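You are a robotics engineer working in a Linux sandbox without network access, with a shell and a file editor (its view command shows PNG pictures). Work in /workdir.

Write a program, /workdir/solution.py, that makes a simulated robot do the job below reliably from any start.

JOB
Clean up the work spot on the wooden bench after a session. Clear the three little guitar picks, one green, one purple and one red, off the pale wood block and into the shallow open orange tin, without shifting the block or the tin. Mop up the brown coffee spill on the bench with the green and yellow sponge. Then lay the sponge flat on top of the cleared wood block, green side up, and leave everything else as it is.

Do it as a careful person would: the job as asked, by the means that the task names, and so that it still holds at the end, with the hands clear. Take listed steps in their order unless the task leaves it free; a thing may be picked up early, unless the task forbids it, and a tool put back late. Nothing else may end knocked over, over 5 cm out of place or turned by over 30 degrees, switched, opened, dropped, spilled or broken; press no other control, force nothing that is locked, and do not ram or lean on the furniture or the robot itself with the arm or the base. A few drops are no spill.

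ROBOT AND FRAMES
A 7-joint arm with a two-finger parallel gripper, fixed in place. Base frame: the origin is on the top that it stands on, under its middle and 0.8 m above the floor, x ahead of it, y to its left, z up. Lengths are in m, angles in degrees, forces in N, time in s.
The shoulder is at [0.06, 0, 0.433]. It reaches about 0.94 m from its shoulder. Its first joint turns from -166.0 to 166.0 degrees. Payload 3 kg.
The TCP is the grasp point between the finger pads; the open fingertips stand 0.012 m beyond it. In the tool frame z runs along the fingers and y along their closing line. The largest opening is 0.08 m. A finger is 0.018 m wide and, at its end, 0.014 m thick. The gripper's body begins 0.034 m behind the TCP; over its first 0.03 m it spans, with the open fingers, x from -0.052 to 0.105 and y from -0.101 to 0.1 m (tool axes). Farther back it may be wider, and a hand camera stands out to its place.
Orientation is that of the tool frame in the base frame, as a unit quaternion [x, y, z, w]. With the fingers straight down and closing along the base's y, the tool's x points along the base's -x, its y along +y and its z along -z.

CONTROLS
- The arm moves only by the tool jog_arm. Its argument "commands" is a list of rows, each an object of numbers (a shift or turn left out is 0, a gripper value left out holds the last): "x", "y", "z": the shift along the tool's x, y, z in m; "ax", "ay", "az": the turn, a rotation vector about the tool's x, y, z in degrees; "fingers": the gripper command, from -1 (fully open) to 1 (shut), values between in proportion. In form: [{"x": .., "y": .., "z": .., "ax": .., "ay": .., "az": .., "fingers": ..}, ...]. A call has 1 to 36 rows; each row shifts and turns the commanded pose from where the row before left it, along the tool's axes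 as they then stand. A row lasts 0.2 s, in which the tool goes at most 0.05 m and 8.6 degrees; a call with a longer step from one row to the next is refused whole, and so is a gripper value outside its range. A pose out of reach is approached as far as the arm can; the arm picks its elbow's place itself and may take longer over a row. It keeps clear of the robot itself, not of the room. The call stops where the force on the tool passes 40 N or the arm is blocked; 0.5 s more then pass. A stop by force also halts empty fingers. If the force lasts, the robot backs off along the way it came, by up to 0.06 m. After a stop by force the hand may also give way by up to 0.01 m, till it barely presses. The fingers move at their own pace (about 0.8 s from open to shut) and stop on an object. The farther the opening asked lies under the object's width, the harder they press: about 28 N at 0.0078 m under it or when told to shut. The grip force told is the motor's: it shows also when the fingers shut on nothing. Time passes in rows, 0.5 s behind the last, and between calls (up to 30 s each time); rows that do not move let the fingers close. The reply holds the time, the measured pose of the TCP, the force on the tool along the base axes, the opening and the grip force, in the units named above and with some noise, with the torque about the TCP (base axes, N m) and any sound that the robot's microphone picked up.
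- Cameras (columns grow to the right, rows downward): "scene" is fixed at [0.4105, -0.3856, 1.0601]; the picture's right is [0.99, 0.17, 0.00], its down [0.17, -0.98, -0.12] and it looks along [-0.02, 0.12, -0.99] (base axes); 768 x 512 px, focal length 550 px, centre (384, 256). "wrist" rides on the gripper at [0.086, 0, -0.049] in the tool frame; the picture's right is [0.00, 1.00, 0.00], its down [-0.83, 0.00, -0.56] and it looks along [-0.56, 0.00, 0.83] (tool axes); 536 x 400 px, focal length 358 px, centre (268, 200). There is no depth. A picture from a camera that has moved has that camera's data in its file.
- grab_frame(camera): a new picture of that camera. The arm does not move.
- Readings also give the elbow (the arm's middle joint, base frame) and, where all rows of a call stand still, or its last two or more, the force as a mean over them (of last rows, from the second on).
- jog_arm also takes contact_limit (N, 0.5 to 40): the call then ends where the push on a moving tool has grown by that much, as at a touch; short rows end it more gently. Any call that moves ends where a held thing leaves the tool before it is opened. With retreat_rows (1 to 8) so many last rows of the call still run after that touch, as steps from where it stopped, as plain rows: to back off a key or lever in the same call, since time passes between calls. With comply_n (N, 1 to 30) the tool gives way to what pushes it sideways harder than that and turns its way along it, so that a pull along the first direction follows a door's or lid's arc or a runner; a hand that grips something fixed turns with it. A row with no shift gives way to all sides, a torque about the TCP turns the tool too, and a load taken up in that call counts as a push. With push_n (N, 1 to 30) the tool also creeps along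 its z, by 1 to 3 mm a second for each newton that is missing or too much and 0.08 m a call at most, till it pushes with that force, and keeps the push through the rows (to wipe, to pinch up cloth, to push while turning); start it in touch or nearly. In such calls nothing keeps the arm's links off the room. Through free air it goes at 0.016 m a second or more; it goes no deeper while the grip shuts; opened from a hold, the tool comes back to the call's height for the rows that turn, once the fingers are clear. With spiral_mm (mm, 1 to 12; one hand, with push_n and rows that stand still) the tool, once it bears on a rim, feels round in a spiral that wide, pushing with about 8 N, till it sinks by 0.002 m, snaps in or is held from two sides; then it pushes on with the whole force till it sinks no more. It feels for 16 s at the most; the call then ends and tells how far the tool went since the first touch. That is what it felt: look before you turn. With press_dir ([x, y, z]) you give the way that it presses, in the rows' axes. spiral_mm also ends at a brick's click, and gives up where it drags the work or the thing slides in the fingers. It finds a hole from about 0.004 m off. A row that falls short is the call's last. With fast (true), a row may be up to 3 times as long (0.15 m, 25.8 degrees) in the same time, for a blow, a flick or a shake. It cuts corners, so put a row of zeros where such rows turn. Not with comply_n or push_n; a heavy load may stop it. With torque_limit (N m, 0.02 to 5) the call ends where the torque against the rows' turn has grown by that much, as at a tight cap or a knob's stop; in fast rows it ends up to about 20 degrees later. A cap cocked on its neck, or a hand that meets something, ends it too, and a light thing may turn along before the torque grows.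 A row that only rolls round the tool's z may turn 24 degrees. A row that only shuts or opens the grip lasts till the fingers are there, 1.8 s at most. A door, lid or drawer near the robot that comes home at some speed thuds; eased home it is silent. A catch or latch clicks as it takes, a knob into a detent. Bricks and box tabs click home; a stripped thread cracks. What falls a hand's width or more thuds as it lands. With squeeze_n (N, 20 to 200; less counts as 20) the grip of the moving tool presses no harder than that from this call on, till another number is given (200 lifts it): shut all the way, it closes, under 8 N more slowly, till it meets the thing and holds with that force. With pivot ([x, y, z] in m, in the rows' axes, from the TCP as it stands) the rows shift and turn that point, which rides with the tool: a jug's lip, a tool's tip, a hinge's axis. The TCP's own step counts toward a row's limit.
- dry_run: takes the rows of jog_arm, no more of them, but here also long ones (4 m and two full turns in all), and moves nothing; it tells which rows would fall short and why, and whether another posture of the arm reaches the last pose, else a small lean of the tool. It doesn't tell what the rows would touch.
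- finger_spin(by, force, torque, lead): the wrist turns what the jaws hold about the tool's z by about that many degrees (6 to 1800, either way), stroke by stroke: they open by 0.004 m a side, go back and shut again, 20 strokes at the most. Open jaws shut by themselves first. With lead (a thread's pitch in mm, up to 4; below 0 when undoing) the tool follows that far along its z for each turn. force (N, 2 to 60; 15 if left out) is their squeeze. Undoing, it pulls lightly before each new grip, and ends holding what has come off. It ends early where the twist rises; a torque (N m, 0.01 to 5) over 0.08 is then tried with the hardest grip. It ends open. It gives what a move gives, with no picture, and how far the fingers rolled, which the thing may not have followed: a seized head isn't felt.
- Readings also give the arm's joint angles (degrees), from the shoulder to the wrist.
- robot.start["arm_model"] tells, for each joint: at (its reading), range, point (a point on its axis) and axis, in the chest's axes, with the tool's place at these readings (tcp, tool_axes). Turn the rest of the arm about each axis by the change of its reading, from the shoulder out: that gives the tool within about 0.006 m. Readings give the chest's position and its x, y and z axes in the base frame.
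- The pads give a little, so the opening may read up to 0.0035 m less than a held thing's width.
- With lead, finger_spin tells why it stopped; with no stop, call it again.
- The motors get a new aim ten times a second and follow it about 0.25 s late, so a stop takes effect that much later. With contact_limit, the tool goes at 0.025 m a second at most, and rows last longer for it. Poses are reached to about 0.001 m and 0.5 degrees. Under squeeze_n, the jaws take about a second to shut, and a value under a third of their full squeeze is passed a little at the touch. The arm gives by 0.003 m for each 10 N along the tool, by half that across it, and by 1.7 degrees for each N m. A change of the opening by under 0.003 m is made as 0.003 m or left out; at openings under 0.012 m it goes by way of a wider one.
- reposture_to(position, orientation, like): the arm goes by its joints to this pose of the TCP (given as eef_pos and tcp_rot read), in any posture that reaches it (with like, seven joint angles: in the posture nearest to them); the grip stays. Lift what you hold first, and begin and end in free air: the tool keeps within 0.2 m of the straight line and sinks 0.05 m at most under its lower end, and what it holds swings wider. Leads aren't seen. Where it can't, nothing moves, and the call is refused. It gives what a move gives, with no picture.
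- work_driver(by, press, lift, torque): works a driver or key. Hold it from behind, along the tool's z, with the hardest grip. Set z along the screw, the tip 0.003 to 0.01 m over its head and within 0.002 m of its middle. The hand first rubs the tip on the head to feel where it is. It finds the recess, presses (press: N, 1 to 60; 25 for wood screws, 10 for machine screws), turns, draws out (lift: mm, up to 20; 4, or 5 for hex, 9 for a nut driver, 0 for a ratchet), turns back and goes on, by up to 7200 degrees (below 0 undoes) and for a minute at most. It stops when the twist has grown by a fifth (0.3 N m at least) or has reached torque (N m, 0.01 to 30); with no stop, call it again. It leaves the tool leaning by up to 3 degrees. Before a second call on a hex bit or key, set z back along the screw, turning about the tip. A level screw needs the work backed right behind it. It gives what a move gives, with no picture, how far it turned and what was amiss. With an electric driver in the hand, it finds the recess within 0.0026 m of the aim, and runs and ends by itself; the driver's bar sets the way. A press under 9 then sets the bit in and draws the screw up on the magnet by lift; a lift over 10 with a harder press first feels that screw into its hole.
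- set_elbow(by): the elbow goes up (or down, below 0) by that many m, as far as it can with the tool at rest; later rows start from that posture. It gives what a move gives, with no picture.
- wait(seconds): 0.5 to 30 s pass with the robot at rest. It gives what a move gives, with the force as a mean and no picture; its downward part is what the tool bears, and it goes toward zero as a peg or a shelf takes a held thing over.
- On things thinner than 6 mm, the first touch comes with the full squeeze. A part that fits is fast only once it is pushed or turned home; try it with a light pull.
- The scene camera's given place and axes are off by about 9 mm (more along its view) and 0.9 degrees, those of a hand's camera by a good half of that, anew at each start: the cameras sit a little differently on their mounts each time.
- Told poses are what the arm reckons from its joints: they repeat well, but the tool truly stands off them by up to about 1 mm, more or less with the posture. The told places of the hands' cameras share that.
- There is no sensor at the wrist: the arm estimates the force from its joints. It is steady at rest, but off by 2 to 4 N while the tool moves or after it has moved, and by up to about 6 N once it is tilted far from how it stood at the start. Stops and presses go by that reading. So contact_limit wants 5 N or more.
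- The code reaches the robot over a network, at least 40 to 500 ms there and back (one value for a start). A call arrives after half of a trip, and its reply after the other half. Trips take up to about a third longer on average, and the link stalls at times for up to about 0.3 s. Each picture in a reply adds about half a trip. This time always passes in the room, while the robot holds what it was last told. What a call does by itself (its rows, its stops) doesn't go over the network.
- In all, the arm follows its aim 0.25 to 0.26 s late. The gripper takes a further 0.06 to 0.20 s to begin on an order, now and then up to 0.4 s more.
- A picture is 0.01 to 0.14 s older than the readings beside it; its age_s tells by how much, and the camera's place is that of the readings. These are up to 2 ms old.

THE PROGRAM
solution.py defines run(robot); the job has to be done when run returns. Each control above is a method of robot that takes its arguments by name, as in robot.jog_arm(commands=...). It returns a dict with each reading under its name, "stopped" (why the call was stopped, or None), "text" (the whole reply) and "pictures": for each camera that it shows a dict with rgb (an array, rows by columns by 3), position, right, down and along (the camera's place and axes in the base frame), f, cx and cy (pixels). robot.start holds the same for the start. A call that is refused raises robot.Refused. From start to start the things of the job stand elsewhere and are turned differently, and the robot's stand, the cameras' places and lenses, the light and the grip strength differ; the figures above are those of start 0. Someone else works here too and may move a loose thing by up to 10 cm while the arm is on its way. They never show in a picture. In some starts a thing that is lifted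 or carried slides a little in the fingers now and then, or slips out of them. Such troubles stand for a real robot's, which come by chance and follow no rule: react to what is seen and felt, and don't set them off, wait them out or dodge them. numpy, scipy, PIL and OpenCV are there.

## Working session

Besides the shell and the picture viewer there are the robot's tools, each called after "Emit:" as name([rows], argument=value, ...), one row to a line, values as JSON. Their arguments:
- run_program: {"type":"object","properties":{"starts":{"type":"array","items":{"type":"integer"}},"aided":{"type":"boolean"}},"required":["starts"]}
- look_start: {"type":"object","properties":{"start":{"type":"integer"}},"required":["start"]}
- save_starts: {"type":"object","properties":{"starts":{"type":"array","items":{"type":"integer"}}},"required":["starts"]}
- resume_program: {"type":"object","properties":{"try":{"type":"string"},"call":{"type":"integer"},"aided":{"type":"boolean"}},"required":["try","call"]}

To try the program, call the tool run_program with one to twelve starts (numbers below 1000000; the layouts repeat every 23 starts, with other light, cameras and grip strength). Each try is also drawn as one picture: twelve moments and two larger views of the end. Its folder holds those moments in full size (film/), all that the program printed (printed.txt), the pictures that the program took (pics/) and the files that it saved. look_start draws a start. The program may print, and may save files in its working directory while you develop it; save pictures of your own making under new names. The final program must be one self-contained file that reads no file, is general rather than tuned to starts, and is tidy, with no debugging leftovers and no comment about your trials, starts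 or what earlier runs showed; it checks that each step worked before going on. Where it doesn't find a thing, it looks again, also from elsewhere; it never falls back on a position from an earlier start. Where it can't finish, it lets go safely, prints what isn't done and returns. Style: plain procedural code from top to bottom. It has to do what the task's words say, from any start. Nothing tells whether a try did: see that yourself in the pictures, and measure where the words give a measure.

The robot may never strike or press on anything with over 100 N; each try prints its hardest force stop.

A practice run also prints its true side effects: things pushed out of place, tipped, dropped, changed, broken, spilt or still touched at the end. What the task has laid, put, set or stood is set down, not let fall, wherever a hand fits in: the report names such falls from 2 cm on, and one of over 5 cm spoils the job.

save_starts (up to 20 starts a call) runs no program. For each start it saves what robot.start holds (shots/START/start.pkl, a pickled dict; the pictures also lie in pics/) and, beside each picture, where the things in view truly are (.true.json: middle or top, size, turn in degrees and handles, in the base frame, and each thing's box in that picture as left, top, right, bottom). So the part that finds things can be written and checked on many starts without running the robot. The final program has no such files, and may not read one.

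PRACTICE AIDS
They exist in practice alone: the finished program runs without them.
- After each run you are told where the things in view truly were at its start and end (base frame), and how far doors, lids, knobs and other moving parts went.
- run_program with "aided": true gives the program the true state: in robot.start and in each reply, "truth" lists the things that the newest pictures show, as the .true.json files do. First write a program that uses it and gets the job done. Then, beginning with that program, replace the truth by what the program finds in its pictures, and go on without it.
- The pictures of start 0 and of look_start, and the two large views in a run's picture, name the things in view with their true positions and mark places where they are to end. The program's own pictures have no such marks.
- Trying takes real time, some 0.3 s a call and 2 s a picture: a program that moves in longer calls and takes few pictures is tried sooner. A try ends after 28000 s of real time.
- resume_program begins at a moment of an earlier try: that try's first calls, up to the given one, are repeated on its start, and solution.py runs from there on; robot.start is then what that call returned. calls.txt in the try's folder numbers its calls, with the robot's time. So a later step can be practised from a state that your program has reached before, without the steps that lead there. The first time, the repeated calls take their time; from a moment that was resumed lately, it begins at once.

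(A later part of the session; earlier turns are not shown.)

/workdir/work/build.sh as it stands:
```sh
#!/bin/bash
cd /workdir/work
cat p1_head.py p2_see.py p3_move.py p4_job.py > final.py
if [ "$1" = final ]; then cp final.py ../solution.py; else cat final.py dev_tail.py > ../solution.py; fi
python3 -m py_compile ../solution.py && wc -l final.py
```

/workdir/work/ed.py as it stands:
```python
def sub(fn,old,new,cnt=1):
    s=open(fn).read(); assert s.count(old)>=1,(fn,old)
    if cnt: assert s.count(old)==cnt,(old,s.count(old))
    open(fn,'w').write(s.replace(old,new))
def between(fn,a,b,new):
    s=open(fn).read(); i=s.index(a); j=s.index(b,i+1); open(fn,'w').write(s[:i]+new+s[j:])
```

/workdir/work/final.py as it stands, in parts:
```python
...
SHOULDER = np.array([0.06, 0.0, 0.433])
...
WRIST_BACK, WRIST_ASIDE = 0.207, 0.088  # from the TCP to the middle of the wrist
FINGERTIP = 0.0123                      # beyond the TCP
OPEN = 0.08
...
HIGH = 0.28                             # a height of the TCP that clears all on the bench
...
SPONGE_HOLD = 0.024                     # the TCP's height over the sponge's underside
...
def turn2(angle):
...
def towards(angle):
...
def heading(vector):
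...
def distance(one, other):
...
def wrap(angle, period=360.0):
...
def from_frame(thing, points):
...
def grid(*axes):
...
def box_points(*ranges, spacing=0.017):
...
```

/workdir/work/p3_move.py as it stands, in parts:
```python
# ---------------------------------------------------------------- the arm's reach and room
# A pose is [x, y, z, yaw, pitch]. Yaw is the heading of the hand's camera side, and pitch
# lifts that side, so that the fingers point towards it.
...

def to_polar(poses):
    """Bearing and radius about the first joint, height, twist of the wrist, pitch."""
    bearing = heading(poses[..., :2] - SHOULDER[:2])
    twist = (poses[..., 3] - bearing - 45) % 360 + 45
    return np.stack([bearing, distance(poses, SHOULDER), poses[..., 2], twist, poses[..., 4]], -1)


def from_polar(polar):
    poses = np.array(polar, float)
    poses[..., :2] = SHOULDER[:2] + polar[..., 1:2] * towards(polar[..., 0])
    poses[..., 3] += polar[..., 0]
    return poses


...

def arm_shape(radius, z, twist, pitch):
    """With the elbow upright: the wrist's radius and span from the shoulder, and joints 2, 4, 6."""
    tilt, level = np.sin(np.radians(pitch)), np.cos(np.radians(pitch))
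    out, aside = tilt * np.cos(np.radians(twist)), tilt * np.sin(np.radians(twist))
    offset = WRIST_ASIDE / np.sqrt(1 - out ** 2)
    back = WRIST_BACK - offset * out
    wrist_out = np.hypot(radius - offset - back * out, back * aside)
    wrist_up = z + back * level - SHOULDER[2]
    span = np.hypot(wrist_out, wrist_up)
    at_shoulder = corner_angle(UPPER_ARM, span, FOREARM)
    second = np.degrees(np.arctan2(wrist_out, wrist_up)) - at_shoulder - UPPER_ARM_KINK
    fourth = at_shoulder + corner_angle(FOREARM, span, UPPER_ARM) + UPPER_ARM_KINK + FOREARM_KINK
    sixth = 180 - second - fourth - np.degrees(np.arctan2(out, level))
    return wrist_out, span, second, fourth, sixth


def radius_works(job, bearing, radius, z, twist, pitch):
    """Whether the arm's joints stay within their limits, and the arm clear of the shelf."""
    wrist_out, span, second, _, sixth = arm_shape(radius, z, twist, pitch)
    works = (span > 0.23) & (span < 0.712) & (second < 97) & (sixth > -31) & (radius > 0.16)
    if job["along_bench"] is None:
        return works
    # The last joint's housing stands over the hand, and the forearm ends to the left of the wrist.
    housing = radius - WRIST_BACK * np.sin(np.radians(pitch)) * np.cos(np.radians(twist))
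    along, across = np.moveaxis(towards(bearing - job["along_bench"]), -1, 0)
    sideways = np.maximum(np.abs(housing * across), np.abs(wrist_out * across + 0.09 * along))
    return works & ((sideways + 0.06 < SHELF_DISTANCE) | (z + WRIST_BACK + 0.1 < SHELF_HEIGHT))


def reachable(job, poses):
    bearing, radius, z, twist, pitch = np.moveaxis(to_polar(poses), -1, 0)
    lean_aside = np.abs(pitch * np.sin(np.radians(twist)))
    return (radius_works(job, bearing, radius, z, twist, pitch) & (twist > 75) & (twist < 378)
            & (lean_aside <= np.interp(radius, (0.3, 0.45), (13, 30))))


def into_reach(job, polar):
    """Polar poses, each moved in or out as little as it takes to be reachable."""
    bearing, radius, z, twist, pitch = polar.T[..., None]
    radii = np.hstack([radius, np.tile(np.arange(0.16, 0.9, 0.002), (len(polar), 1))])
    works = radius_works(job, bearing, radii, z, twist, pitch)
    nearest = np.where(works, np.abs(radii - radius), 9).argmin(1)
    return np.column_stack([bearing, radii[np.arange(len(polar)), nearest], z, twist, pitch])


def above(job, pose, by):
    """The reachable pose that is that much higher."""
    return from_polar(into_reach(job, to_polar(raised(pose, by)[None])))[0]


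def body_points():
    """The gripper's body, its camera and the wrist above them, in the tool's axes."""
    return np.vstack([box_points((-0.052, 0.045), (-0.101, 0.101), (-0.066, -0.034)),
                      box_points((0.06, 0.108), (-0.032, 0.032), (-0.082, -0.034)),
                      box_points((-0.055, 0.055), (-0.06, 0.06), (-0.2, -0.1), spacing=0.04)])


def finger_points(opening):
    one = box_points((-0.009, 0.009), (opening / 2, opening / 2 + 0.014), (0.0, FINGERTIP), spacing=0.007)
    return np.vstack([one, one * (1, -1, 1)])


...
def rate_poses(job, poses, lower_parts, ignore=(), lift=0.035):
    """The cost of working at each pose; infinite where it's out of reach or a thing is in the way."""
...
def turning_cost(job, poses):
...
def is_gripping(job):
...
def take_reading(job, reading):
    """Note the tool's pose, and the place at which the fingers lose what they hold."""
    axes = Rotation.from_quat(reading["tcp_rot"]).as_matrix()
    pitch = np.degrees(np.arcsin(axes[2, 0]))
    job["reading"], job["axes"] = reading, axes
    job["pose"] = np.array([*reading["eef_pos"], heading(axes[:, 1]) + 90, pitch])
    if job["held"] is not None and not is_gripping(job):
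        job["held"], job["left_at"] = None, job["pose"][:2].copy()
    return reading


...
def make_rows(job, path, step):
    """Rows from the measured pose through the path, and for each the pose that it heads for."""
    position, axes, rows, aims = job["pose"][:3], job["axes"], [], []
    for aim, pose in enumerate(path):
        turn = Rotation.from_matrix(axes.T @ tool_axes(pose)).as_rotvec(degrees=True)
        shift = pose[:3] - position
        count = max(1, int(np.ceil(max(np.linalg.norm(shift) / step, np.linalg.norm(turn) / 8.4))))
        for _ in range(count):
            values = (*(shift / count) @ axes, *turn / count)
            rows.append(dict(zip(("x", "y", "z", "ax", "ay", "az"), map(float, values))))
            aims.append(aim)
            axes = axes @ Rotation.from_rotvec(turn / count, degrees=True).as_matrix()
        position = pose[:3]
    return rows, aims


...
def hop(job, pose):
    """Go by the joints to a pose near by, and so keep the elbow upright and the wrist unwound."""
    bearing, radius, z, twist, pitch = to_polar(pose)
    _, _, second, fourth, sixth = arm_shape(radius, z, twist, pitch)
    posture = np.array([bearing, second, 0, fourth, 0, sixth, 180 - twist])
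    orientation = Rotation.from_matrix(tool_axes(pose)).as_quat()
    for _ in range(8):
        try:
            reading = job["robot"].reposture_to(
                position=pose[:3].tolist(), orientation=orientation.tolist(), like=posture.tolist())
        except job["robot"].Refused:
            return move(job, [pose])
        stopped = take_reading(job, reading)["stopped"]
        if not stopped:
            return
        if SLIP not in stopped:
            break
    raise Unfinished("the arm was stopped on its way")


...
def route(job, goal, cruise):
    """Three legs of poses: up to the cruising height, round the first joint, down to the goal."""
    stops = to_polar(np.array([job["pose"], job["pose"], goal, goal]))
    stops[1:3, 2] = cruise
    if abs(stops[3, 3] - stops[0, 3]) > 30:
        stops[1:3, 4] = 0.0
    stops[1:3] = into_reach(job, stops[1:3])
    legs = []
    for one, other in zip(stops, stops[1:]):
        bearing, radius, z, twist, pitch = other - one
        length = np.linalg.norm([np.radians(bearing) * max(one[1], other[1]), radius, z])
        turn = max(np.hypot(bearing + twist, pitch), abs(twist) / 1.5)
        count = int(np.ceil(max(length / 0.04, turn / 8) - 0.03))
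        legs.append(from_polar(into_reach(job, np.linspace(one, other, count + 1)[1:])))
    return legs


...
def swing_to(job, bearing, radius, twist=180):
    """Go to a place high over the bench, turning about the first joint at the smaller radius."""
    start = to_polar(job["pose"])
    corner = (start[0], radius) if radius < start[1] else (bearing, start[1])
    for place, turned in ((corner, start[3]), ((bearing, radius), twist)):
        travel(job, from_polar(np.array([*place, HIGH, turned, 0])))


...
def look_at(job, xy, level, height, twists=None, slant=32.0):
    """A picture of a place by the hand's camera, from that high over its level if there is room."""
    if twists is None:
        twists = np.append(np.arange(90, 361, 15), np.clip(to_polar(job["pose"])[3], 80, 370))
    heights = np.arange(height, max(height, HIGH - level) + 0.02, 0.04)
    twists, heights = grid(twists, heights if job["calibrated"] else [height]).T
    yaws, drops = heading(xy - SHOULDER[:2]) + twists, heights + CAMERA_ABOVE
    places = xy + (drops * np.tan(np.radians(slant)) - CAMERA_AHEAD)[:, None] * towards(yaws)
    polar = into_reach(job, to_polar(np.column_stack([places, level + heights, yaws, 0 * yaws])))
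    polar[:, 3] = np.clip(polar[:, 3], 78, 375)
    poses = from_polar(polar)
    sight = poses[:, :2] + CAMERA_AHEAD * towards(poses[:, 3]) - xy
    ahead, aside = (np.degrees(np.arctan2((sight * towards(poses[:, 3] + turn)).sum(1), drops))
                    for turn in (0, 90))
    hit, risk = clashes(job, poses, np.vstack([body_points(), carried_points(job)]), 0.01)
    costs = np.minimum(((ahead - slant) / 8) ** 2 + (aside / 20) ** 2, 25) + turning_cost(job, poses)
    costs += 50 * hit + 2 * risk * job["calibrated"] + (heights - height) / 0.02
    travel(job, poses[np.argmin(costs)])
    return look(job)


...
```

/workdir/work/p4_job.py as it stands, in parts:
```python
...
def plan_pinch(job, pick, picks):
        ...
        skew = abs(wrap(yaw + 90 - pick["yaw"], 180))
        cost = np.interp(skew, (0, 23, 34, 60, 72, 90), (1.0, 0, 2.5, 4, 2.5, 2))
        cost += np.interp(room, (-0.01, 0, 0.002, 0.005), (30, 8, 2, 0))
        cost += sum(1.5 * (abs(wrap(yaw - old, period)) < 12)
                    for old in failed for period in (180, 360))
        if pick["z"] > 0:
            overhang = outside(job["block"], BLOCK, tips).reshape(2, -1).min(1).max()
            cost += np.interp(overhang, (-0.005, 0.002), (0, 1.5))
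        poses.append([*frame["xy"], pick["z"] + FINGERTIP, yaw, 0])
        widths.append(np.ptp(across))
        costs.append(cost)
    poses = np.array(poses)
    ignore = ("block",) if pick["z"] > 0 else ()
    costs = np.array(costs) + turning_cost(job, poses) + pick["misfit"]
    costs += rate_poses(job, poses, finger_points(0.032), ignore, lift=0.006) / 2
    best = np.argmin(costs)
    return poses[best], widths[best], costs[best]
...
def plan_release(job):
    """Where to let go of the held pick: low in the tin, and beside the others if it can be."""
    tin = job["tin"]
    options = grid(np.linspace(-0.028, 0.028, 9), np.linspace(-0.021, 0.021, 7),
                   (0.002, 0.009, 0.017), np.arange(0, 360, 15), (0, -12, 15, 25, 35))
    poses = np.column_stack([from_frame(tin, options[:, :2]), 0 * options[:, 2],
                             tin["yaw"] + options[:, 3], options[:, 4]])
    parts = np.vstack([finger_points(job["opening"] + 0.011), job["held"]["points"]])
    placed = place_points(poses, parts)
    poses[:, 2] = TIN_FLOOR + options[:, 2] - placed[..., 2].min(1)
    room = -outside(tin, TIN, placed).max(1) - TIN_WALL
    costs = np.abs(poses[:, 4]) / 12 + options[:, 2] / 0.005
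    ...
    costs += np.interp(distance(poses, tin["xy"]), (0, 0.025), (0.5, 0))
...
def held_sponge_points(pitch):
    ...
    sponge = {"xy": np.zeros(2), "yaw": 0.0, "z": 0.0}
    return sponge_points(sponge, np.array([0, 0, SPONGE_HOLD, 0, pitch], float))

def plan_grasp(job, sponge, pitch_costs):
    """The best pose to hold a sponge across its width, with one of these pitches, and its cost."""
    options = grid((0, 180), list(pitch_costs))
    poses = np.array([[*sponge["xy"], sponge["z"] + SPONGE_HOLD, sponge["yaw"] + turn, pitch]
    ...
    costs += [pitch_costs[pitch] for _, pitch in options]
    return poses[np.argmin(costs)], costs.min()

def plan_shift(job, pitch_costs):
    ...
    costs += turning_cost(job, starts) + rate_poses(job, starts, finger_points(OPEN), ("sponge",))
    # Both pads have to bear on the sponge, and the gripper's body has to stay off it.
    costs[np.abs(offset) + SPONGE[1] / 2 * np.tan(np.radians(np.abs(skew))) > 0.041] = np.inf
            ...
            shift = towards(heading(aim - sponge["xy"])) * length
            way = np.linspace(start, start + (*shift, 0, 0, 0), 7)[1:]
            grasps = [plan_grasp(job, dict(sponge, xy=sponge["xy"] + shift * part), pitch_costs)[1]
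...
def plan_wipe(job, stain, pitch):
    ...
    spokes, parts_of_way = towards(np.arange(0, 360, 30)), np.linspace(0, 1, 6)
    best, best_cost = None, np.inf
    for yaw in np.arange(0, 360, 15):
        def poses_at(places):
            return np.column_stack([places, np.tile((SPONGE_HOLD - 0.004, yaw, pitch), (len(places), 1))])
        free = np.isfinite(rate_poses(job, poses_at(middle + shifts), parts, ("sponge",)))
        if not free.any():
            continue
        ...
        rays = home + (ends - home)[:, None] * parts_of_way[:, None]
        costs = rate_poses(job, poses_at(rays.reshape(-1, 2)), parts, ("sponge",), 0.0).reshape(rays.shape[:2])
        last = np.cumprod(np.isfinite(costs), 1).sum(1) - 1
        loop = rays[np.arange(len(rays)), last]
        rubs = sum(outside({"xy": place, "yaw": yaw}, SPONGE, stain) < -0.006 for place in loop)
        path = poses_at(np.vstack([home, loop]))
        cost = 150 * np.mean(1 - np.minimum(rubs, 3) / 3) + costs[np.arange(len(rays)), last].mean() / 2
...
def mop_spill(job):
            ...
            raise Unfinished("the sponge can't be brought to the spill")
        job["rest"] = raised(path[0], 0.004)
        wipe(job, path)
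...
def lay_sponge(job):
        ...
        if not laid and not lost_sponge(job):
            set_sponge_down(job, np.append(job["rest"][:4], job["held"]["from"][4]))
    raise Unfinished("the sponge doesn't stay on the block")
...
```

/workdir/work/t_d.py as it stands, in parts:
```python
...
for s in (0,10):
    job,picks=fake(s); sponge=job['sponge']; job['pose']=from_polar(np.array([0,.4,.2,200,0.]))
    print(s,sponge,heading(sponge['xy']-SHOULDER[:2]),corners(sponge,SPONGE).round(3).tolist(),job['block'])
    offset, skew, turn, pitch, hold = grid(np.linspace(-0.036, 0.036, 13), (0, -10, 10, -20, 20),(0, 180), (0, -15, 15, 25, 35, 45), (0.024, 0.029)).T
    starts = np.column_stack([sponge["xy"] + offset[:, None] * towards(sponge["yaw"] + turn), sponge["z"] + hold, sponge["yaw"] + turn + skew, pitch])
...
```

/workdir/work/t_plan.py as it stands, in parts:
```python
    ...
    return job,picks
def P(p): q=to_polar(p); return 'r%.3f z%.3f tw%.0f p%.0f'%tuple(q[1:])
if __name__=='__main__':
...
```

View /workdir/work/o.png

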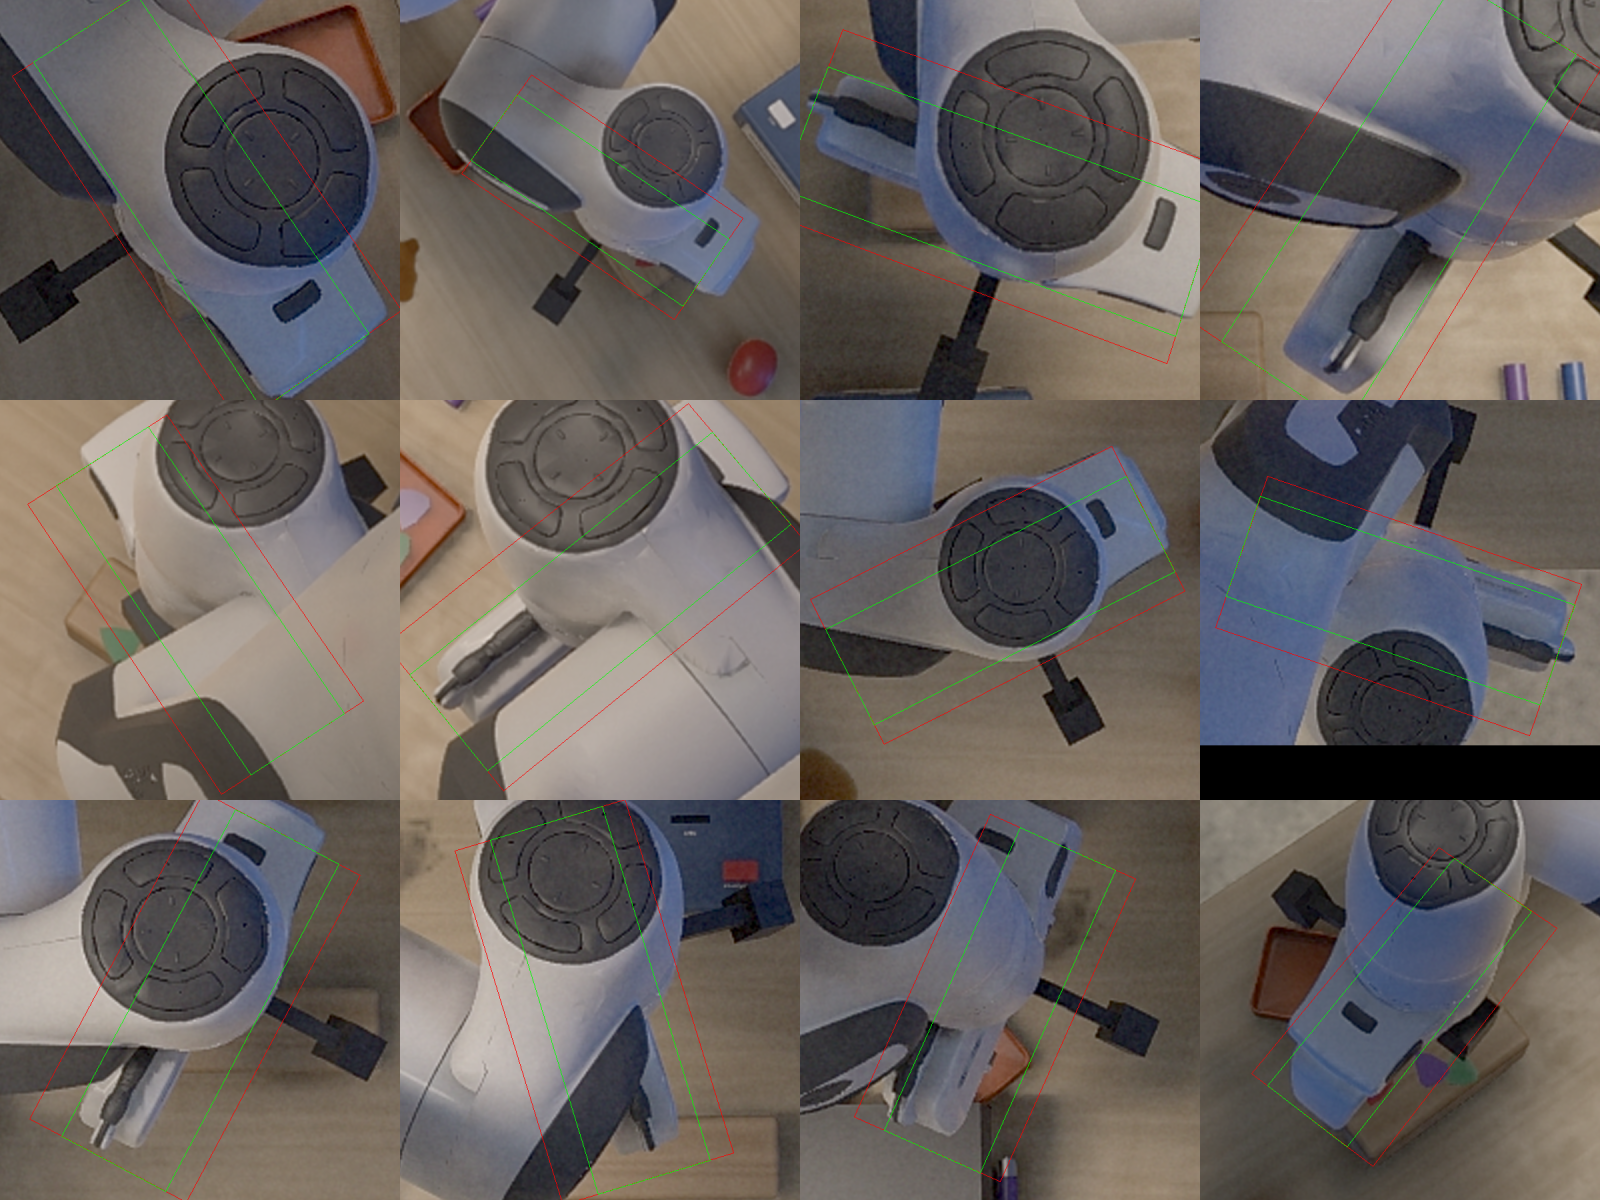

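```bash
cd /workdir/work && cat > e2.py <<'E'
from ed import sub,between
f='p3_move.py'
between(f,'# A pose is [x, y, z, yaw, pitch]','def to_polar(','''# A pose is [x, y, z, yaw, pitch, roll]. Yaw is the heading of the hand's camera side, pitch
# lifts that side, so that the fingers point towards it, and roll leans them along their closing line.

def make_poses(xy, z, yaw, pitch=0.0, roll=0.0):
    xy = np.asarray(xy, float)
    return np.stack(np.broadcast_arrays(xy[..., 0], xy[..., 1], z, yaw, pitch, roll), -1)


def tool_axes(poses):
    angles = np.reshape(poses, (-1, 6))[:, 3:] * (1, -1, -1) + (0, 0, 180)
    axes = Rotation.from_euler("ZYX", angles, degrees=True).as_matrix()
    return axes.reshape(np.shape(poses)[:-1] + (3, 3))


def shifted(poses, by):
    return poses + (*by, 0, 0, 0, 0)


def raised(poses, by):
    return poses + (0, 0, by, 0, 0, 0)


''')
between(f,'def to_polar(','def from_polar(','''def to_polar(poses):
    """Bearing and radius about the first joint, height, twist of the wrist, pitch and roll."""
    polar = np.array(poses, float)
    polar[..., 0], polar[..., 1] = heading(poses[..., :2] - SHOULDER[:2]), distance(poses, SHOULDER)
    polar[..., 3] = (poses[..., 3] - polar[..., 0] - 45) % 360 + 45
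    return polar


''')
between(f,'def arm_shape(','    offset = WRIST_ASIDE','''def arm_shape(radius, z, twist, pitch, roll):
    """With the elbow upright: the wrist's radius and span from the shoulder, and joints 2, 4, 6."""
    out, aside, level = lean_of(twist, pitch, roll)
''')
sub(f,'def arm_shape(','''def lean_of(twist, pitch, roll):
    """How far the fingers point away from the first joint, round it, and down."""
    twist, pitch, roll = np.radians(twist), np.radians(pitch), np.radians(roll)
    ahead, beside = np.sin(pitch) * np.cos(roll), np.sin(roll)
    return (ahead * np.cos(twist) + beside * np.sin(twist),
            ahead * np.sin(twist) - beside * np.cos(twist), np.cos(pitch) * np.cos(roll))


def arm_shape(''')
sub(f,'def radius_works(job, bearing, radius, z, twist, pitch):','def radius_works(job, bearing, radius, z, twist, pitch, roll):')
sub(f,'wrist_out, span, second, _, sixth = arm_shape(radius, z, twist, pitch)','wrist_out, span, second, _, sixth = arm_shape(radius, z, twist, pitch, roll)')
sub(f,'housing = radius - WRIST_BACK * np.sin(np.radians(pitch)) * np.cos(np.radians(twist))','housing = radius - WRIST_BACK * lean_of(twist, pitch, roll)[0]')
between(f,'def reachable(','def above(','''def reachable(job, poses):
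    bearing, radius, z, twist, pitch, roll = np.moveaxis(to_polar(poses), -1, 0)
    aside = np.degrees(np.arcsin(np.abs(lean_of(twist, pitch, roll)[1])))
    return (radius_works(job, bearing, radius, z, twist, pitch, roll) & (twist > 75) & (twist < 378)
            & (aside <= np.interp(radius, (0.3, 0.45), (13, 30))))


def into_reach(job, polar):
    """Polar poses, each moved in or out as little as it takes to be reachable."""
    bearing, radius, *rest = polar.T[..., None]
    radii = np.hstack([radius, np.tile(np.arange(0.16, 0.9, 0.002), (len(polar), 1))])
    works = radius_works(job, bearing, radii, *rest)
    nearest = np.where(works, np.abs(radii - radius), 9).argmin(1)
    return np.column_stack([bearing, radii[np.arange(len(polar)), nearest], *rest])


''')
between(f,'def body_points(','def finger_points(','''def body_points():
    """The gripper's body, its camera and the wrist above them, in the tool's axes."""
    return np.vstack([box_points((-0.028, 0.028), (-0.101, 0.101), (-0.066, -0.034)),
                      box_points((-0.052, 0.036), (-0.04, 0.04), (-0.066, -0.034)),
                      box_points((0.06, 0.108), (-0.022, 0.022), (-0.082, -0.034)),
                      box_points((-0.055, 0.055), (-0.06, 0.06), (-0.2, -0.1), spacing=0.04)])


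''')
between(f,'    axes = Rotation.from_quat(reading["tcp_rot"]).as_matrix()','    if job["held"] is not None and not is_gripping(job):\n        job["held"], job["left_at"]','''    rotation = Rotation.from_quat(reading["tcp_rot"])
    yaw, down, over = rotation.as_euler("ZYX", degrees=True)
    job["reading"] = reading
    job["pose"] = np.array([*reading["eef_pos"], yaw, -down, wrap(180 - over)])
''')
sub(f,'position, axes, rows, aims = job["pose"][:3], job["axes"], [], []','position, axes, rows, aims = job["pose"][:3], tool_axes(job["pose"]), [], []')
sub(f,'''    bearing, radius, z, twist, pitch = to_polar(pose)
    _, _, second, fourth, sixth = arm_shape(radius, z, twist, pitch)
''','''    bearing, radius, z, twist, pitch, roll = to_polar(pose)
    _, _, second, fourth, sixth = arm_shape(radius, z, twist, pitch, roll)
''')
sub(f,'stops[1:3, 4] = 0.0','stops[1:3, 4:] = 0.0')
sub(f,'bearing, radius, z, twist, pitch = other - one','bearing, radius, z, twist, pitch, roll = other - one')
sub(f,'turn = max(np.hypot(bearing + twist, pitch), abs(twist) / 1.5)','turn = max(np.linalg.norm([bearing + twist, pitch, roll]), abs(twist) / 1.5)')
sub(f,'from_polar(np.array([*place, HIGH, turned, 0]))','from_polar(make_poses(place, HIGH, turned))')
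sub(f,'to_polar(np.column_stack([places, level + heights, yaws, 0 * yaws]))','to_polar(make_poses(places, level + heights, yaws))')
f='p4_job.py'
sub(f,'poses.append([*frame["xy"], pick["z"] + FINGERTIP, yaw, 0])','poses.append(make_poses(frame["xy"], pick["z"] + FINGERTIP, yaw))')
sub(f,'''    poses = np.column_stack([from_frame(tin, options[:, :2]), 0 * options[:, 2],
                             tin["yaw"] + options[:, 3], options[:, 4]])
''','''    poses = make_poses(from_frame(tin, options[:, :2]), 0.0, tin["yaw"] + options[:, 3], options[:, 4])
''')
sub(f,'np.array([0, 0, SPONGE_HOLD, 0, pitch], float)','make_poses(sponge["xy"], SPONGE_HOLD, 0.0, pitch)')
between(f,'    options = grid((0, 180), list(pitch_costs))','    return poses[np.argmin(costs)], costs.min()','''    turns, pitches = grid((0, 180), list(pitch_costs)).T
    poses = make_poses(sponge["xy"], sponge["z"] + SPONGE_HOLD, sponge["yaw"] + turns, pitches)
    costs = rate_poses(job, poses, finger_points(OPEN), ("sponge",)) + turning_cost(job, poses)
    costs += [pitch_costs[pitch] for pitch in pitches]
''')
between(f,'    offset, skew, turn, pitch, hold = grid(','    # Both pads have','''    offset, skew, turn, pitch, roll = grid(np.linspace(-0.036, 0.036, 13), (0, -10, 10, -20, 20), (0, 180),
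                                           (0, -15, 15, 25, 35), (0, -8, 8, -14, 14)).T
    starts = make_poses(sponge["xy"] + offset[:, None] * towards(sponge["yaw"]),
                        sponge["z"] + SPONGE_HOLD + np.abs(roll) * 0.0003,
                        sponge["yaw"] + turn + skew, pitch, roll)
    costs = np.abs(offset) / 0.02 + np.abs(skew) / 8 + np.abs(pitch) / 25 + np.abs(roll) / 8
    costs += turning_cost(job, starts) + rate_poses(job, starts, finger_points(OPEN), ("sponge",))
''')
sub(f,'start + (*shift, 0, 0, 0)','shifted(start, shift)')
between(f,'        def poses_at(places):','        if not free.any():','''        poses = make_poses(middle + shifts, level, yaw, pitch)
        free = np.isfinite(rate_poses(job, poses, parts, ("sponge",)))
''')
sub(f,'''        costs = rate_poses(job, poses_at(rays.reshape(-1, 2)), parts, ("sponge",), 0.0).reshape(rays.shape[:2])
''','''        poses = make_poses(rays.reshape(-1, 2), level, yaw, pitch)
        costs = rate_poses(job, poses, parts, ("sponge",), 0.0).reshape(rays.shape[:2])
''')
sub(f,'path = poses_at(np.vstack([home, loop]))','path = make_poses(np.vstack([home, loop]), level, yaw, pitch)')
sub(f,'''    best, best_cost = None, np.inf
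    for yaw in np.arange(0, 360, 15):''','''    level, best, best_cost = SPONGE_HOLD - 0.004, None, np.inf
    for yaw in np.arange(0, 360, 15):''')
sub(f,'np.append(job["rest"][:4], job["held"]["from"][4])','make_poses(job["rest"], SPONGE_HOLD, job["rest"][3], job["held"]["from"][4])')
sub(f,'job["rest"] = raised(path[0], 0.004)','job["rest"] = path[0]')
for f in ('t_plan2.py','t_d.py'): sub(f,'[0,.4,.2,200,0.]','[0,.4,.2,200,0.,0]')
sub('t_plan.py',"'r%.3f z%.3f tw%.0f p%.0f'","'r%.3f z%.3f tw%.0f p%.0f r%.0f'")
E
python3 e2.py && ./build.sh && cat > t_ax.py <<'E'
exec(open('final.py').read())
p=np.array([.3,.2,.1,70,20,10.]); A=tool_axes(p)
c,s=np.cos(np.radians(70)),np.sin(np.radians(70)); l,t=np.cos(np.radians(20)),np.sin(np.radians(20))
x0,y0,z0=np.array([c*l,s*l,t]),np.array([s,-c,0]),np.array([c*t,s*t,-l]); r=np.radians(10)
print(A.T.round(3)); print(x0.round(3),(np.cos(r)*y0-np.sin(r)*z0).round(3),(np.cos(r)*z0+np.sin(r)*y0).round(3))
job={'held':None}; take_reading(job,{'tcp_rot':Rotation.from_matrix(A).as_quat(),'eef_pos':p[:3],'gripper_force':0}); print(job['pose'])
q=to_polar(p); print(lean_of(*q[3:]), A[:2,2]@turn2(q[0]))
print(tool_axes(np.zeros((0,6))).shape)
E
python3 t_ax.py; python3 t_plan2.py 22 0 2 7 15 10 18 5 3 19 17 12
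```

```text
1474 final.py
[[ 0.321  0.883  0.342]
 [ 0.905 -0.393  0.163]
 [ 0.278  0.257 -0.925]]
[0.321 0.883 0.342] [ 0.905 -0.393  0.163] [ 0.278  0.257 -0.925]
[ 0.3  0.2  0.1 70.  20.  10. ]
(np.float64(0.37845894936969904), np.float64(0.019312691876674948), np.float64(0.9254165783983234)) [0.37845895 0.01931269]
(0, 3, 3)
22 2.5 2.9 1.2 | rel r0.568 z0.018 tw225 p0 r0 | rel r0.548 z0.018 tw227 p0 r0 | wipe 0.0 0.0 0.0 0.0 lay yyyy | SHIFT r0.842 z0.028 tw323 p35 r-14 off 0.024 skew 0 -> r0.725 z0.028 tw325 p35 r-14 1+4+1s
 0 0.3 0.4 0.4 | rel r0.315 z0.018 tw176 p0 r0 | rel r0.287 z0.018 tw175 p0 r0 | wipe 0.0 0.0 0.0 0.1 lay yyyy | SHIFT r0.795 z0.026 tw260 p0 r-8 off 0.024 skew 0 -> r0.746 z0.026 tw259 p0 r-8 1+3+1s
 2 2.3 2.4 0.7 | rel r0.542 z0.018 tw189 p0 r0 | rel r0.514 z0.018 tw189 p0 r0 | wipe 0.2 0.3 0.3 0.2 lay yyyy | SHIFT r0.798 z0.024 tw222 p-15 r0 off 0.030 skew 0 -> r0.732 z0.024 tw220 p-15 r0 1+4+2s
 7 0.4 0.4 0.4 | rel r0.658 z0.018 tw195 p0 r0 | rel r0.611 z0.018 tw197 p0 r0 | wipe 0.2 0.2 0.2 0.2 lay yyyy | SHIFT r0.818 z0.028 tw201 p-15 r-14 off 0.012 skew 0 -> r0.796 z0.028 tw200 p-15 r-14 1+4+7s
15 0.3 2.4 0.6 | rel r0.392 z0.018 tw140 p0 r0 | rel r0.371 z0.018 tw138 p0 r0 | wipe 0.3 0.3 0.2 0.3 lay yyyy | grasp r0.804 z0.024 tw307 p25 r0 2.8 1+3+0s
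10 0.6 0.8 2.1 | rel r0.451 z0.018 tw223 p0 r0 | rel r0.451 z0.018 tw223 p0 r0 | wipe 0.0 0.0 0.0 0.0 lay yyyn | SHIFT r0.254 z0.024 tw289 p0 r0 off 0.018 skew 20 -> r0.324 z0.024 tw289 p0 r0 1+3+1s
18 0.6 2.4 0.4 | rel r0.283 z0.022 tw362 p-12 r0 | rel r0.283 z0.021 tw362 p-12 r0 | wipe inf 16.8 7.0 0.4 lay yyyy | grasp r0.551 z0.024 tw201 p-12 r0 3.7 1+1+0s
 5 7.1 7.1 2.2 | rel r0.239 z0.022 tw313 p-12 r0 | rel r0.239 z0.021 tw313 p-12 r0 | wipe 0.2 1.2 0.8 0.1 lay yyyy | grasp r0.526 z0.024 tw280 p0 r0 0.6 1+4+0s
 3 0.3 2.4 0.3 | rel r0.301 z0.022 tw322 p-12 r0 | rel r0.301 z0.021 tw322 p-12 r0 | wipe 0.0 0.0 0.0 0.1 lay yyyy | grasp r0.672 z0.024 tw235 p0 r0 4.5 1+3+0s
19 0.4 2.4 2.8 | rel r0.250 z0.018 tw282 p0 r0 | rel r0.250 z0.018 tw282 p0 r0 | wipe 3.6 0.0 0.0 0.2 lay yyyy | grasp r0.652 z0.024 tw258 p15 r0 1.6 1+2+0s
17 1.1 4.3 5.8 | rel r0.578 z0.018 tw246 p0 r0 | rel r0.578 z0.018 tw246 p0 r0 | wipe 7.5 7.8 8.1 7.8 lay yyyn | grasp r0.223 z0.024 tw170 p15 r0 23.5 1+3+0s
12 1.7 0.9 0.6 | rel r0.556 z0.018 tw180 p0 r0 | rel r0.549 z0.018 tw180 p0 r0 | wipe 0.0 0.0 0.0 0.1 lay yyyy | grasp r0.224 z0.024 tw365 p-12 r0 1.9 1+4+0s
```

```bash
cd /workdir/work && sed -i 's/"pitch and roll."""/pitch and roll."""/' p3_move.py && ./build.sh
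```

```text
1474 final.py
```

Emit:
run_program(starts=[22,10,18,5], aided=true)

```text
start 22: the program ran to its end; ended at 238 s after 182 calls; force stops 0; side effects: none; picture: runs/015_start22/film.png
truly, at the start (base frame, m): guitar pick middle [0.58, 0.104, 0.046], turned -29.0 degrees; orange pick tin middle [0.622, -0.031, 0.01], turned 43.0 degrees; guitar pick middle [0.6, 0.089, 0.046], turned 0.0 degrees; guitar pick middle [0.643, 0.078, 0.046], turned 128.0 degrees; sponge middle [0.92, 0.054, 0.016]; wood block middle [0.6, 0.091, 0.023], turned 0.0 degrees; rechargeable cell middle [0.363, 0.122, 0.006], turned 0.0 degrees; rechargeable cell middle [0.327, 0.122, 0.006], turned 0.0 degrees
truly, at the end (base frame, m): guitar pick middle [0.602, -0.01, 0.005], turned -49.0 degrees; orange pick tin middle [0.622, -0.031, 0.01], turned 43.0 degrees; guitar pick middle [0.624, -0.023, 0.006], turned -70.0 degrees; guitar pick middle [0.629, -0.034, 0.005], turned 110.0 degrees; sponge middle [0.596, 0.094, 0.061]; wood block middle [0.601, 0.091, 0.023], turned 0.0 degrees; egg shaker middle [0.79, 0.113, 0.02], turned 33.0 degrees; backup drive copy key middle [0.615, 0.332, 0.053], slid to -0.0 (shut 0.0, open 0.002); backup drive erase key middle [0.685, 0.332, 0.053], slid to -0.0 (shut 0.0, open 0.002); metronome tempo weight middle [0.88, 0.216, 0.14], slid to 0.04 (shut 0.0, open 0.075); metronome release switch middle [0.88, 0.19, 0.036], turned to -7.0 degrees (shut -7.0, open 7.0); metronome pendulum middle [0.88, 0.221, 0.047], turned to -0.0 degrees (shut -32.0, open 32.0); rechargeable cell middle [0.363, 0.122, 0.006], turned 0.0 degrees; metronome middle [0.88, 0.254, 0.11], turned 0.0 degrees; backup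 drive middle [0.65, 0.39, 0.025], turned 0.0 degrees; rechargeable cell middle [0.327, 0.122, 0.006], turned 0.0 degrees
truly, parts that move: backup drive copy key slides from 0 (shut) to 2 (open) mm: -0 at the start, -0 to -0 on the way, -0 at the end; backup drive erase key slides from 0 (shut) to 2 (open) mm: -0 at the start, -0 to -0 on the way, -0 at the end; metronome tempo weight slides from 0 (shut) to 75 (open) mm: 40 at the start, 40 to 40 on the way, 40 at the end; cell tester test key slides from 0 (shut) to 2 (open) mm: -0 at the start, -0 to -0 on the way, -0 at the end; metronome release switch turns from -7 (shut) to 7 (open) degrees: -7 at the start, -7 to -7 on the way, -7 at the end; metronome pendulum turns from -32 (shut) to 32 (open) degrees: -0 at the start, -0 to -0 on the way, -0 at the end; cell charger refresh key slides from 0 (shut) to 2 (open) mm: -0 at the start, -0 to -0 on the way, -0 at the end
All done.
t 238.3 cpu 27

start 10: the program ran to its end; ended at 329 s after 257 calls; force stops 0; side effects: none; picture: runs/015_start10/film.png
truly, at the start (base frame, m): guitar pick middle [0.375, 0.12, 0.046], turned -135.0 degrees; orange pick tin middle [0.402, 0.304, 0.01], turned -50.0 degrees; guitar pick middle [0.34, 0.085, 0.046], turned -135.0 degrees; guitar pick middle [0.314, 0.08, 0.046], turned 167.0 degrees; sponge middle [0.222, 0.197, 0.016]; wood block middle [0.341, 0.084, 0.023], turned -135.0 degrees
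truly, at the end (base frame, m): guitar pick middle [0.402, 0.312, 0.005], turned -119.0 degrees; orange pick tin middle [0.402, 0.304, 0.01], turned -50.0 degrees; guitar pick middle [0.389, 0.29, 0.005], turned 108.0 degrees; guitar pick middle [0.406, 0.293, 0.006], turned -163.0 degrees; sponge middle [0.343, 0.084, 0.061]; wood block middle [0.341, 0.084, 0.023], turned -135.0 degrees; backup drive copy key middle [0.436, -0.033, 0.053], slid to -0.0 (shut 0.0, open 0.002); backup drive erase key middle [0.387, -0.083, 0.053], slid to -0.0 (shut 0.0, open 0.002); backup drive middle [0.453, -0.099, 0.025], turned -135.0 degrees; egg shaker middle [0.221, -0.065, 0.02], turned -105.0 degrees; rechargeable cell middle [0.53, 0.23, 0.006], turned -135.0 degrees; metronome tempo weight middle [0.231, -0.203, 0.14], slid to 0.04 (shut 0.0, open 0.075); rechargeable cell middle [0.555, 0.255, 0.006], turned -135.0 degrees; metronome release switch middle [0.213, -0.185, 0.036], turned to -7.0 degrees (shut -7.0, open 7.0); metronome pendulum middle [0.235, -0.206, 0.047], turned to -0.0 degrees (shut -32.0, open 32.0); metronome middle [0.258, -0.229, 0.11], turned -135.0 degrees
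truly, parts that move: backup drive copy key slides from 0 (shut) to 2 (open) mm: -0 at the start, -0 to -0 on the way, -0 at the end; backup drive erase key slides from 0 (shut) to 2 (open) mm: -0 at the start, -0 to -0 on the way, -0 at the end; metronome tempo weight slides from 0 (shut) to 75 (open) mm: 40 at the start, 40 to 40 on the way, 40 at the end; metronome release switch turns from -7 (shut) to 7 (open) degrees: -7 at the start, -7 to -7 on the way, -7 at the end; metronome pendulum turns from -32 (shut) to 32 (open) degrees: -0 at the start, -0 to -0 on the way, -0 at the end; cell tester test key slides from 0 (shut) to 2 (open) mm: -0 at the start, -0 to -0 on the way, -0 at the end
All done.
t 329.0 cpu 31

start 18: the program ran to its end; ended at 288 s after 193 calls; force stops 0; side effects: none; picture: runs/015_start18/film.png
truly, at the start (base frame, m): guitar pick middle [0.353, 0.143, 0.046], turned -140.0 degrees; orange pick tin middle [0.108, 0.269, 0.01], turned 39.0 degrees; guitar pick middle [0.382, 0.128, 0.046], turned 0.0 degrees; guitar pick middle [0.408, 0.127, 0.046], turned -109.0 degrees; sponge middle [0.61, 0.037, 0.016]; wood block middle [0.382, 0.13, 0.023], turned 0.0 degrees; backup drive copy key middle [0.365, 0.332, 0.053], slid to -0.0 (shut 0.0, open 0.002); mug middle [0.14, 0.45, 0.048], turned 40.0 degrees; backup drive middle [0.4, 0.39, 0.025], turned 0.0 degrees; backup drive erase key middle [0.435, 0.332, 0.053], slid to -0.0 (shut 0.0, open 0.002); backup drive plug middle [0.47, 0.629, 0.15], turned 0.0 degrees; backup drive cord middle [0.442, 0.573, 0.034]; rechargeable cell middle [0.145, 0.161, 0.006], turned 0.0 degrees; cell charger refresh key middle [-0.04, 0.366, 0.033], slid to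 -0.0 (shut 0.0, open 0.002); cell charger middle [-0.08, 0.41, 0.015], turned 0.0 degrees; cell tester middle [-0.058, 0.2, 0.014], turned 0.0 degrees
truly, at the end (base frame, m): guitar pick middle [0.097, 0.272, 0.006], turned -13.0 degrees; orange pick tin middle [0.108, 0.269, 0.01], turned 39.0 degrees; guitar pick middle [0.102, 0.282, 0.008], turned 165.0 degrees; guitar pick middle [0.103, 0.273, 0.005], turned 31.0 degrees; sponge middle [0.611, 0.037, 0.016]; wood block middle [0.382, 0.13, 0.023], turned 0.0 degrees; egg shaker middle [0.572, 0.15, 0.02], turned 30.0 degrees; metronome tempo weight middle [0.662, 0.255, 0.14], slid to 0.04 (shut 0.0, open 0.075); metronome release switch middle [0.662, 0.229, 0.036], turned to -7.0 degrees (shut -7.0, open 7.0); metronome pendulum middle [0.662, 0.26, 0.047], turned to -0.0 degrees (shut -32.0, open 32.0); metronome middle [0.662, 0.293, 0.11], turned 0.0 degrees; metronome winding key middle [0.735, 0.312, 0.04], turned to 0.0 degrees (shut 0.0, open 360.0); backup drive erase key middle [0.435, 0.332, 0.053], slid to -0.0 (shut 0.0, open 0.002); backup drive copy key middle [0.365, 0.332, 0.053], slid to -0.0 (shut 0.0, open 0.002); backup drive middle [0.4, 0.39, 0.025], turned 0.0 degrees
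truly, parts that move: backup drive copy key slides from 0 (shut) to 2 (open) mm: -0 at the start, -0 to -0 on the way, -0 at the end; backup drive erase key slides from 0 (shut) to 2 (open) mm: -0 at the start, -0 to -0 on the way, -0 at the end; cell charger refresh key slides from 0 (shut) to 2 (open) mm: -0 at the start, -0 to -0 on the way, -0 at the end; metronome tempo weight slides from 0 (shut) to 75 (open) mm: 40 at the start, 40 to 40 on the way, 40 at the end; metronome release switch turns from -7 (shut) to 7 (open) degrees: -7 at the start, -7 to -7 on the way, -7 at the end; metronome pendulum turns from -32 (shut) to 32 (open) degrees: -0 at the start, -0 to -0 on the way, -0 at the end; metronome winding key turns from 0 (shut) to 360 (open) degrees: 0 at the start, 0 to 0 on the way, 0 at the end; cell tester test key slides from 0 (shut) to 2 (open) mm: -0 at the start, -0 to -0 on the way, -0 at the end
Stopped, as the sponge can't be brought to the spill.
Not done, or not seen to be: mopping up the spill; laying the sponge on the block.
t 288.3 cpu 22

start 5: the program ran to its end; ended at 280 s after 207 calls; force stops 0; side effects: none; picture: runs/015_start5/film.png
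truly, at the start (base frame, m): guitar pick middle [0.297, 0.495, 0.046], turned -21.0 degrees; orange pick tin middle [0.21, 0.18, 0.01], turned -149.0 degrees; guitar pick middle [0.326, 0.507, 0.046], turned 45.0 degrees; guitar pick middle [0.361, 0.543, 0.046], turned 45.0 degrees; sponge middle [0.413, 0.39, 0.016]; wood block middle [0.325, 0.508, 0.023], turned 45.0 degrees; rechargeable cell middle [0.135, 0.362, 0.006], turned 45.0 degrees; rechargeable cell middle [0.11, 0.337, 0.006], turned 45.0 degrees; backup drive middle [0.113, 0.665, 0.025], turned 45.0 degrees; rechargeable cell middle [0.084, 0.311, 0.006], turned 45.0 degrees; egg shaker middle [0.445, 0.657, 0.02], turned 75.0 degrees; rechargeable cell middle [0.059, 0.286, 0.006], turned 45.0 degrees; cell tester test key middle [-0.012, 0.248, 0.031], slid to -0.0 (shut 0.0, open 0.002); metronome release switch middle [0.452, 0.777, 0.036], turned to -7.0 degrees (shut -7.0, open 7.0); metronome pendulum middle [0.431, 0.798, 0.047], turned to -0.0 degrees (shut -32.0, open 32.0); metronome middle [0.408, 0.821, 0.11], turned 45.0 degrees
truly, at the end (base frame, m): guitar pick middle [0.225, 0.184, 0.006], turned -35.0 degrees; orange pick tin middle [0.21, 0.18, 0.01], turned -149.0 degrees; guitar pick middle [0.219, 0.173, 0.008], turned 68.0 degrees; guitar pick middle [0.217, 0.174, 0.005], turned 67.0 degrees; sponge middle [0.322, 0.504, 0.061]; wood block middle [0.325, 0.508, 0.023], turned 45.0 degrees; egg shaker middle [0.445, 0.657, 0.02], turned 75.0 degrees; backup drive erase key middle [0.179, 0.648, 0.053], slid to -0.0 (shut 0.0, open 0.002); backup drive copy key middle [0.129, 0.599, 0.053], slid to -0.0 (shut 0.0, open 0.002); backup drive middle [0.113, 0.665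, 0.025], turned 45.0 degrees; metronome release switch middle [0.452, 0.777, 0.036], turned to -7.0 degrees (shut -7.0, open 7.0); rechargeable cell middle [0.135, 0.362, 0.006], turned 45.0 degrees; metronome pendulum middle [0.431, 0.798, 0.047], turned to -0.0 degrees (shut -32.0, open 32.0); metronome middle [0.408, 0.821, 0.11], turned 45.0 degrees; rechargeable cell middle [0.11, 0.337, 0.006], turned 45.0 degrees; rechargeable cell middle [0.084, 0.311, 0.006], turned 45.0 degrees
truly, parts that move: cell tester test key slides from 0 (shut) to 2 (open) mm: -0 at the start, -0 to -0 on the way, -0 at the end; metronome release switch turns from -7 (shut) to 7 (open) degrees: -7 at the start, -7 to -7 on the way, -7 at the end; metronome pendulum turns from -32 (shut) to 32 (open) degrees: -0 at the start, -0 to -0 on the way, -0 at the end; backup drive erase key slides from 0 (shut) to 2 (open) mm: -0 at the start, -0 to -0 on the way, -0 at the end; backup drive copy key slides from 0 (shut) to 2 (open) mm: -0 at the start, -0 to -0 on the way, -0 at the end
All done.
t 280.1 cpu 27
```

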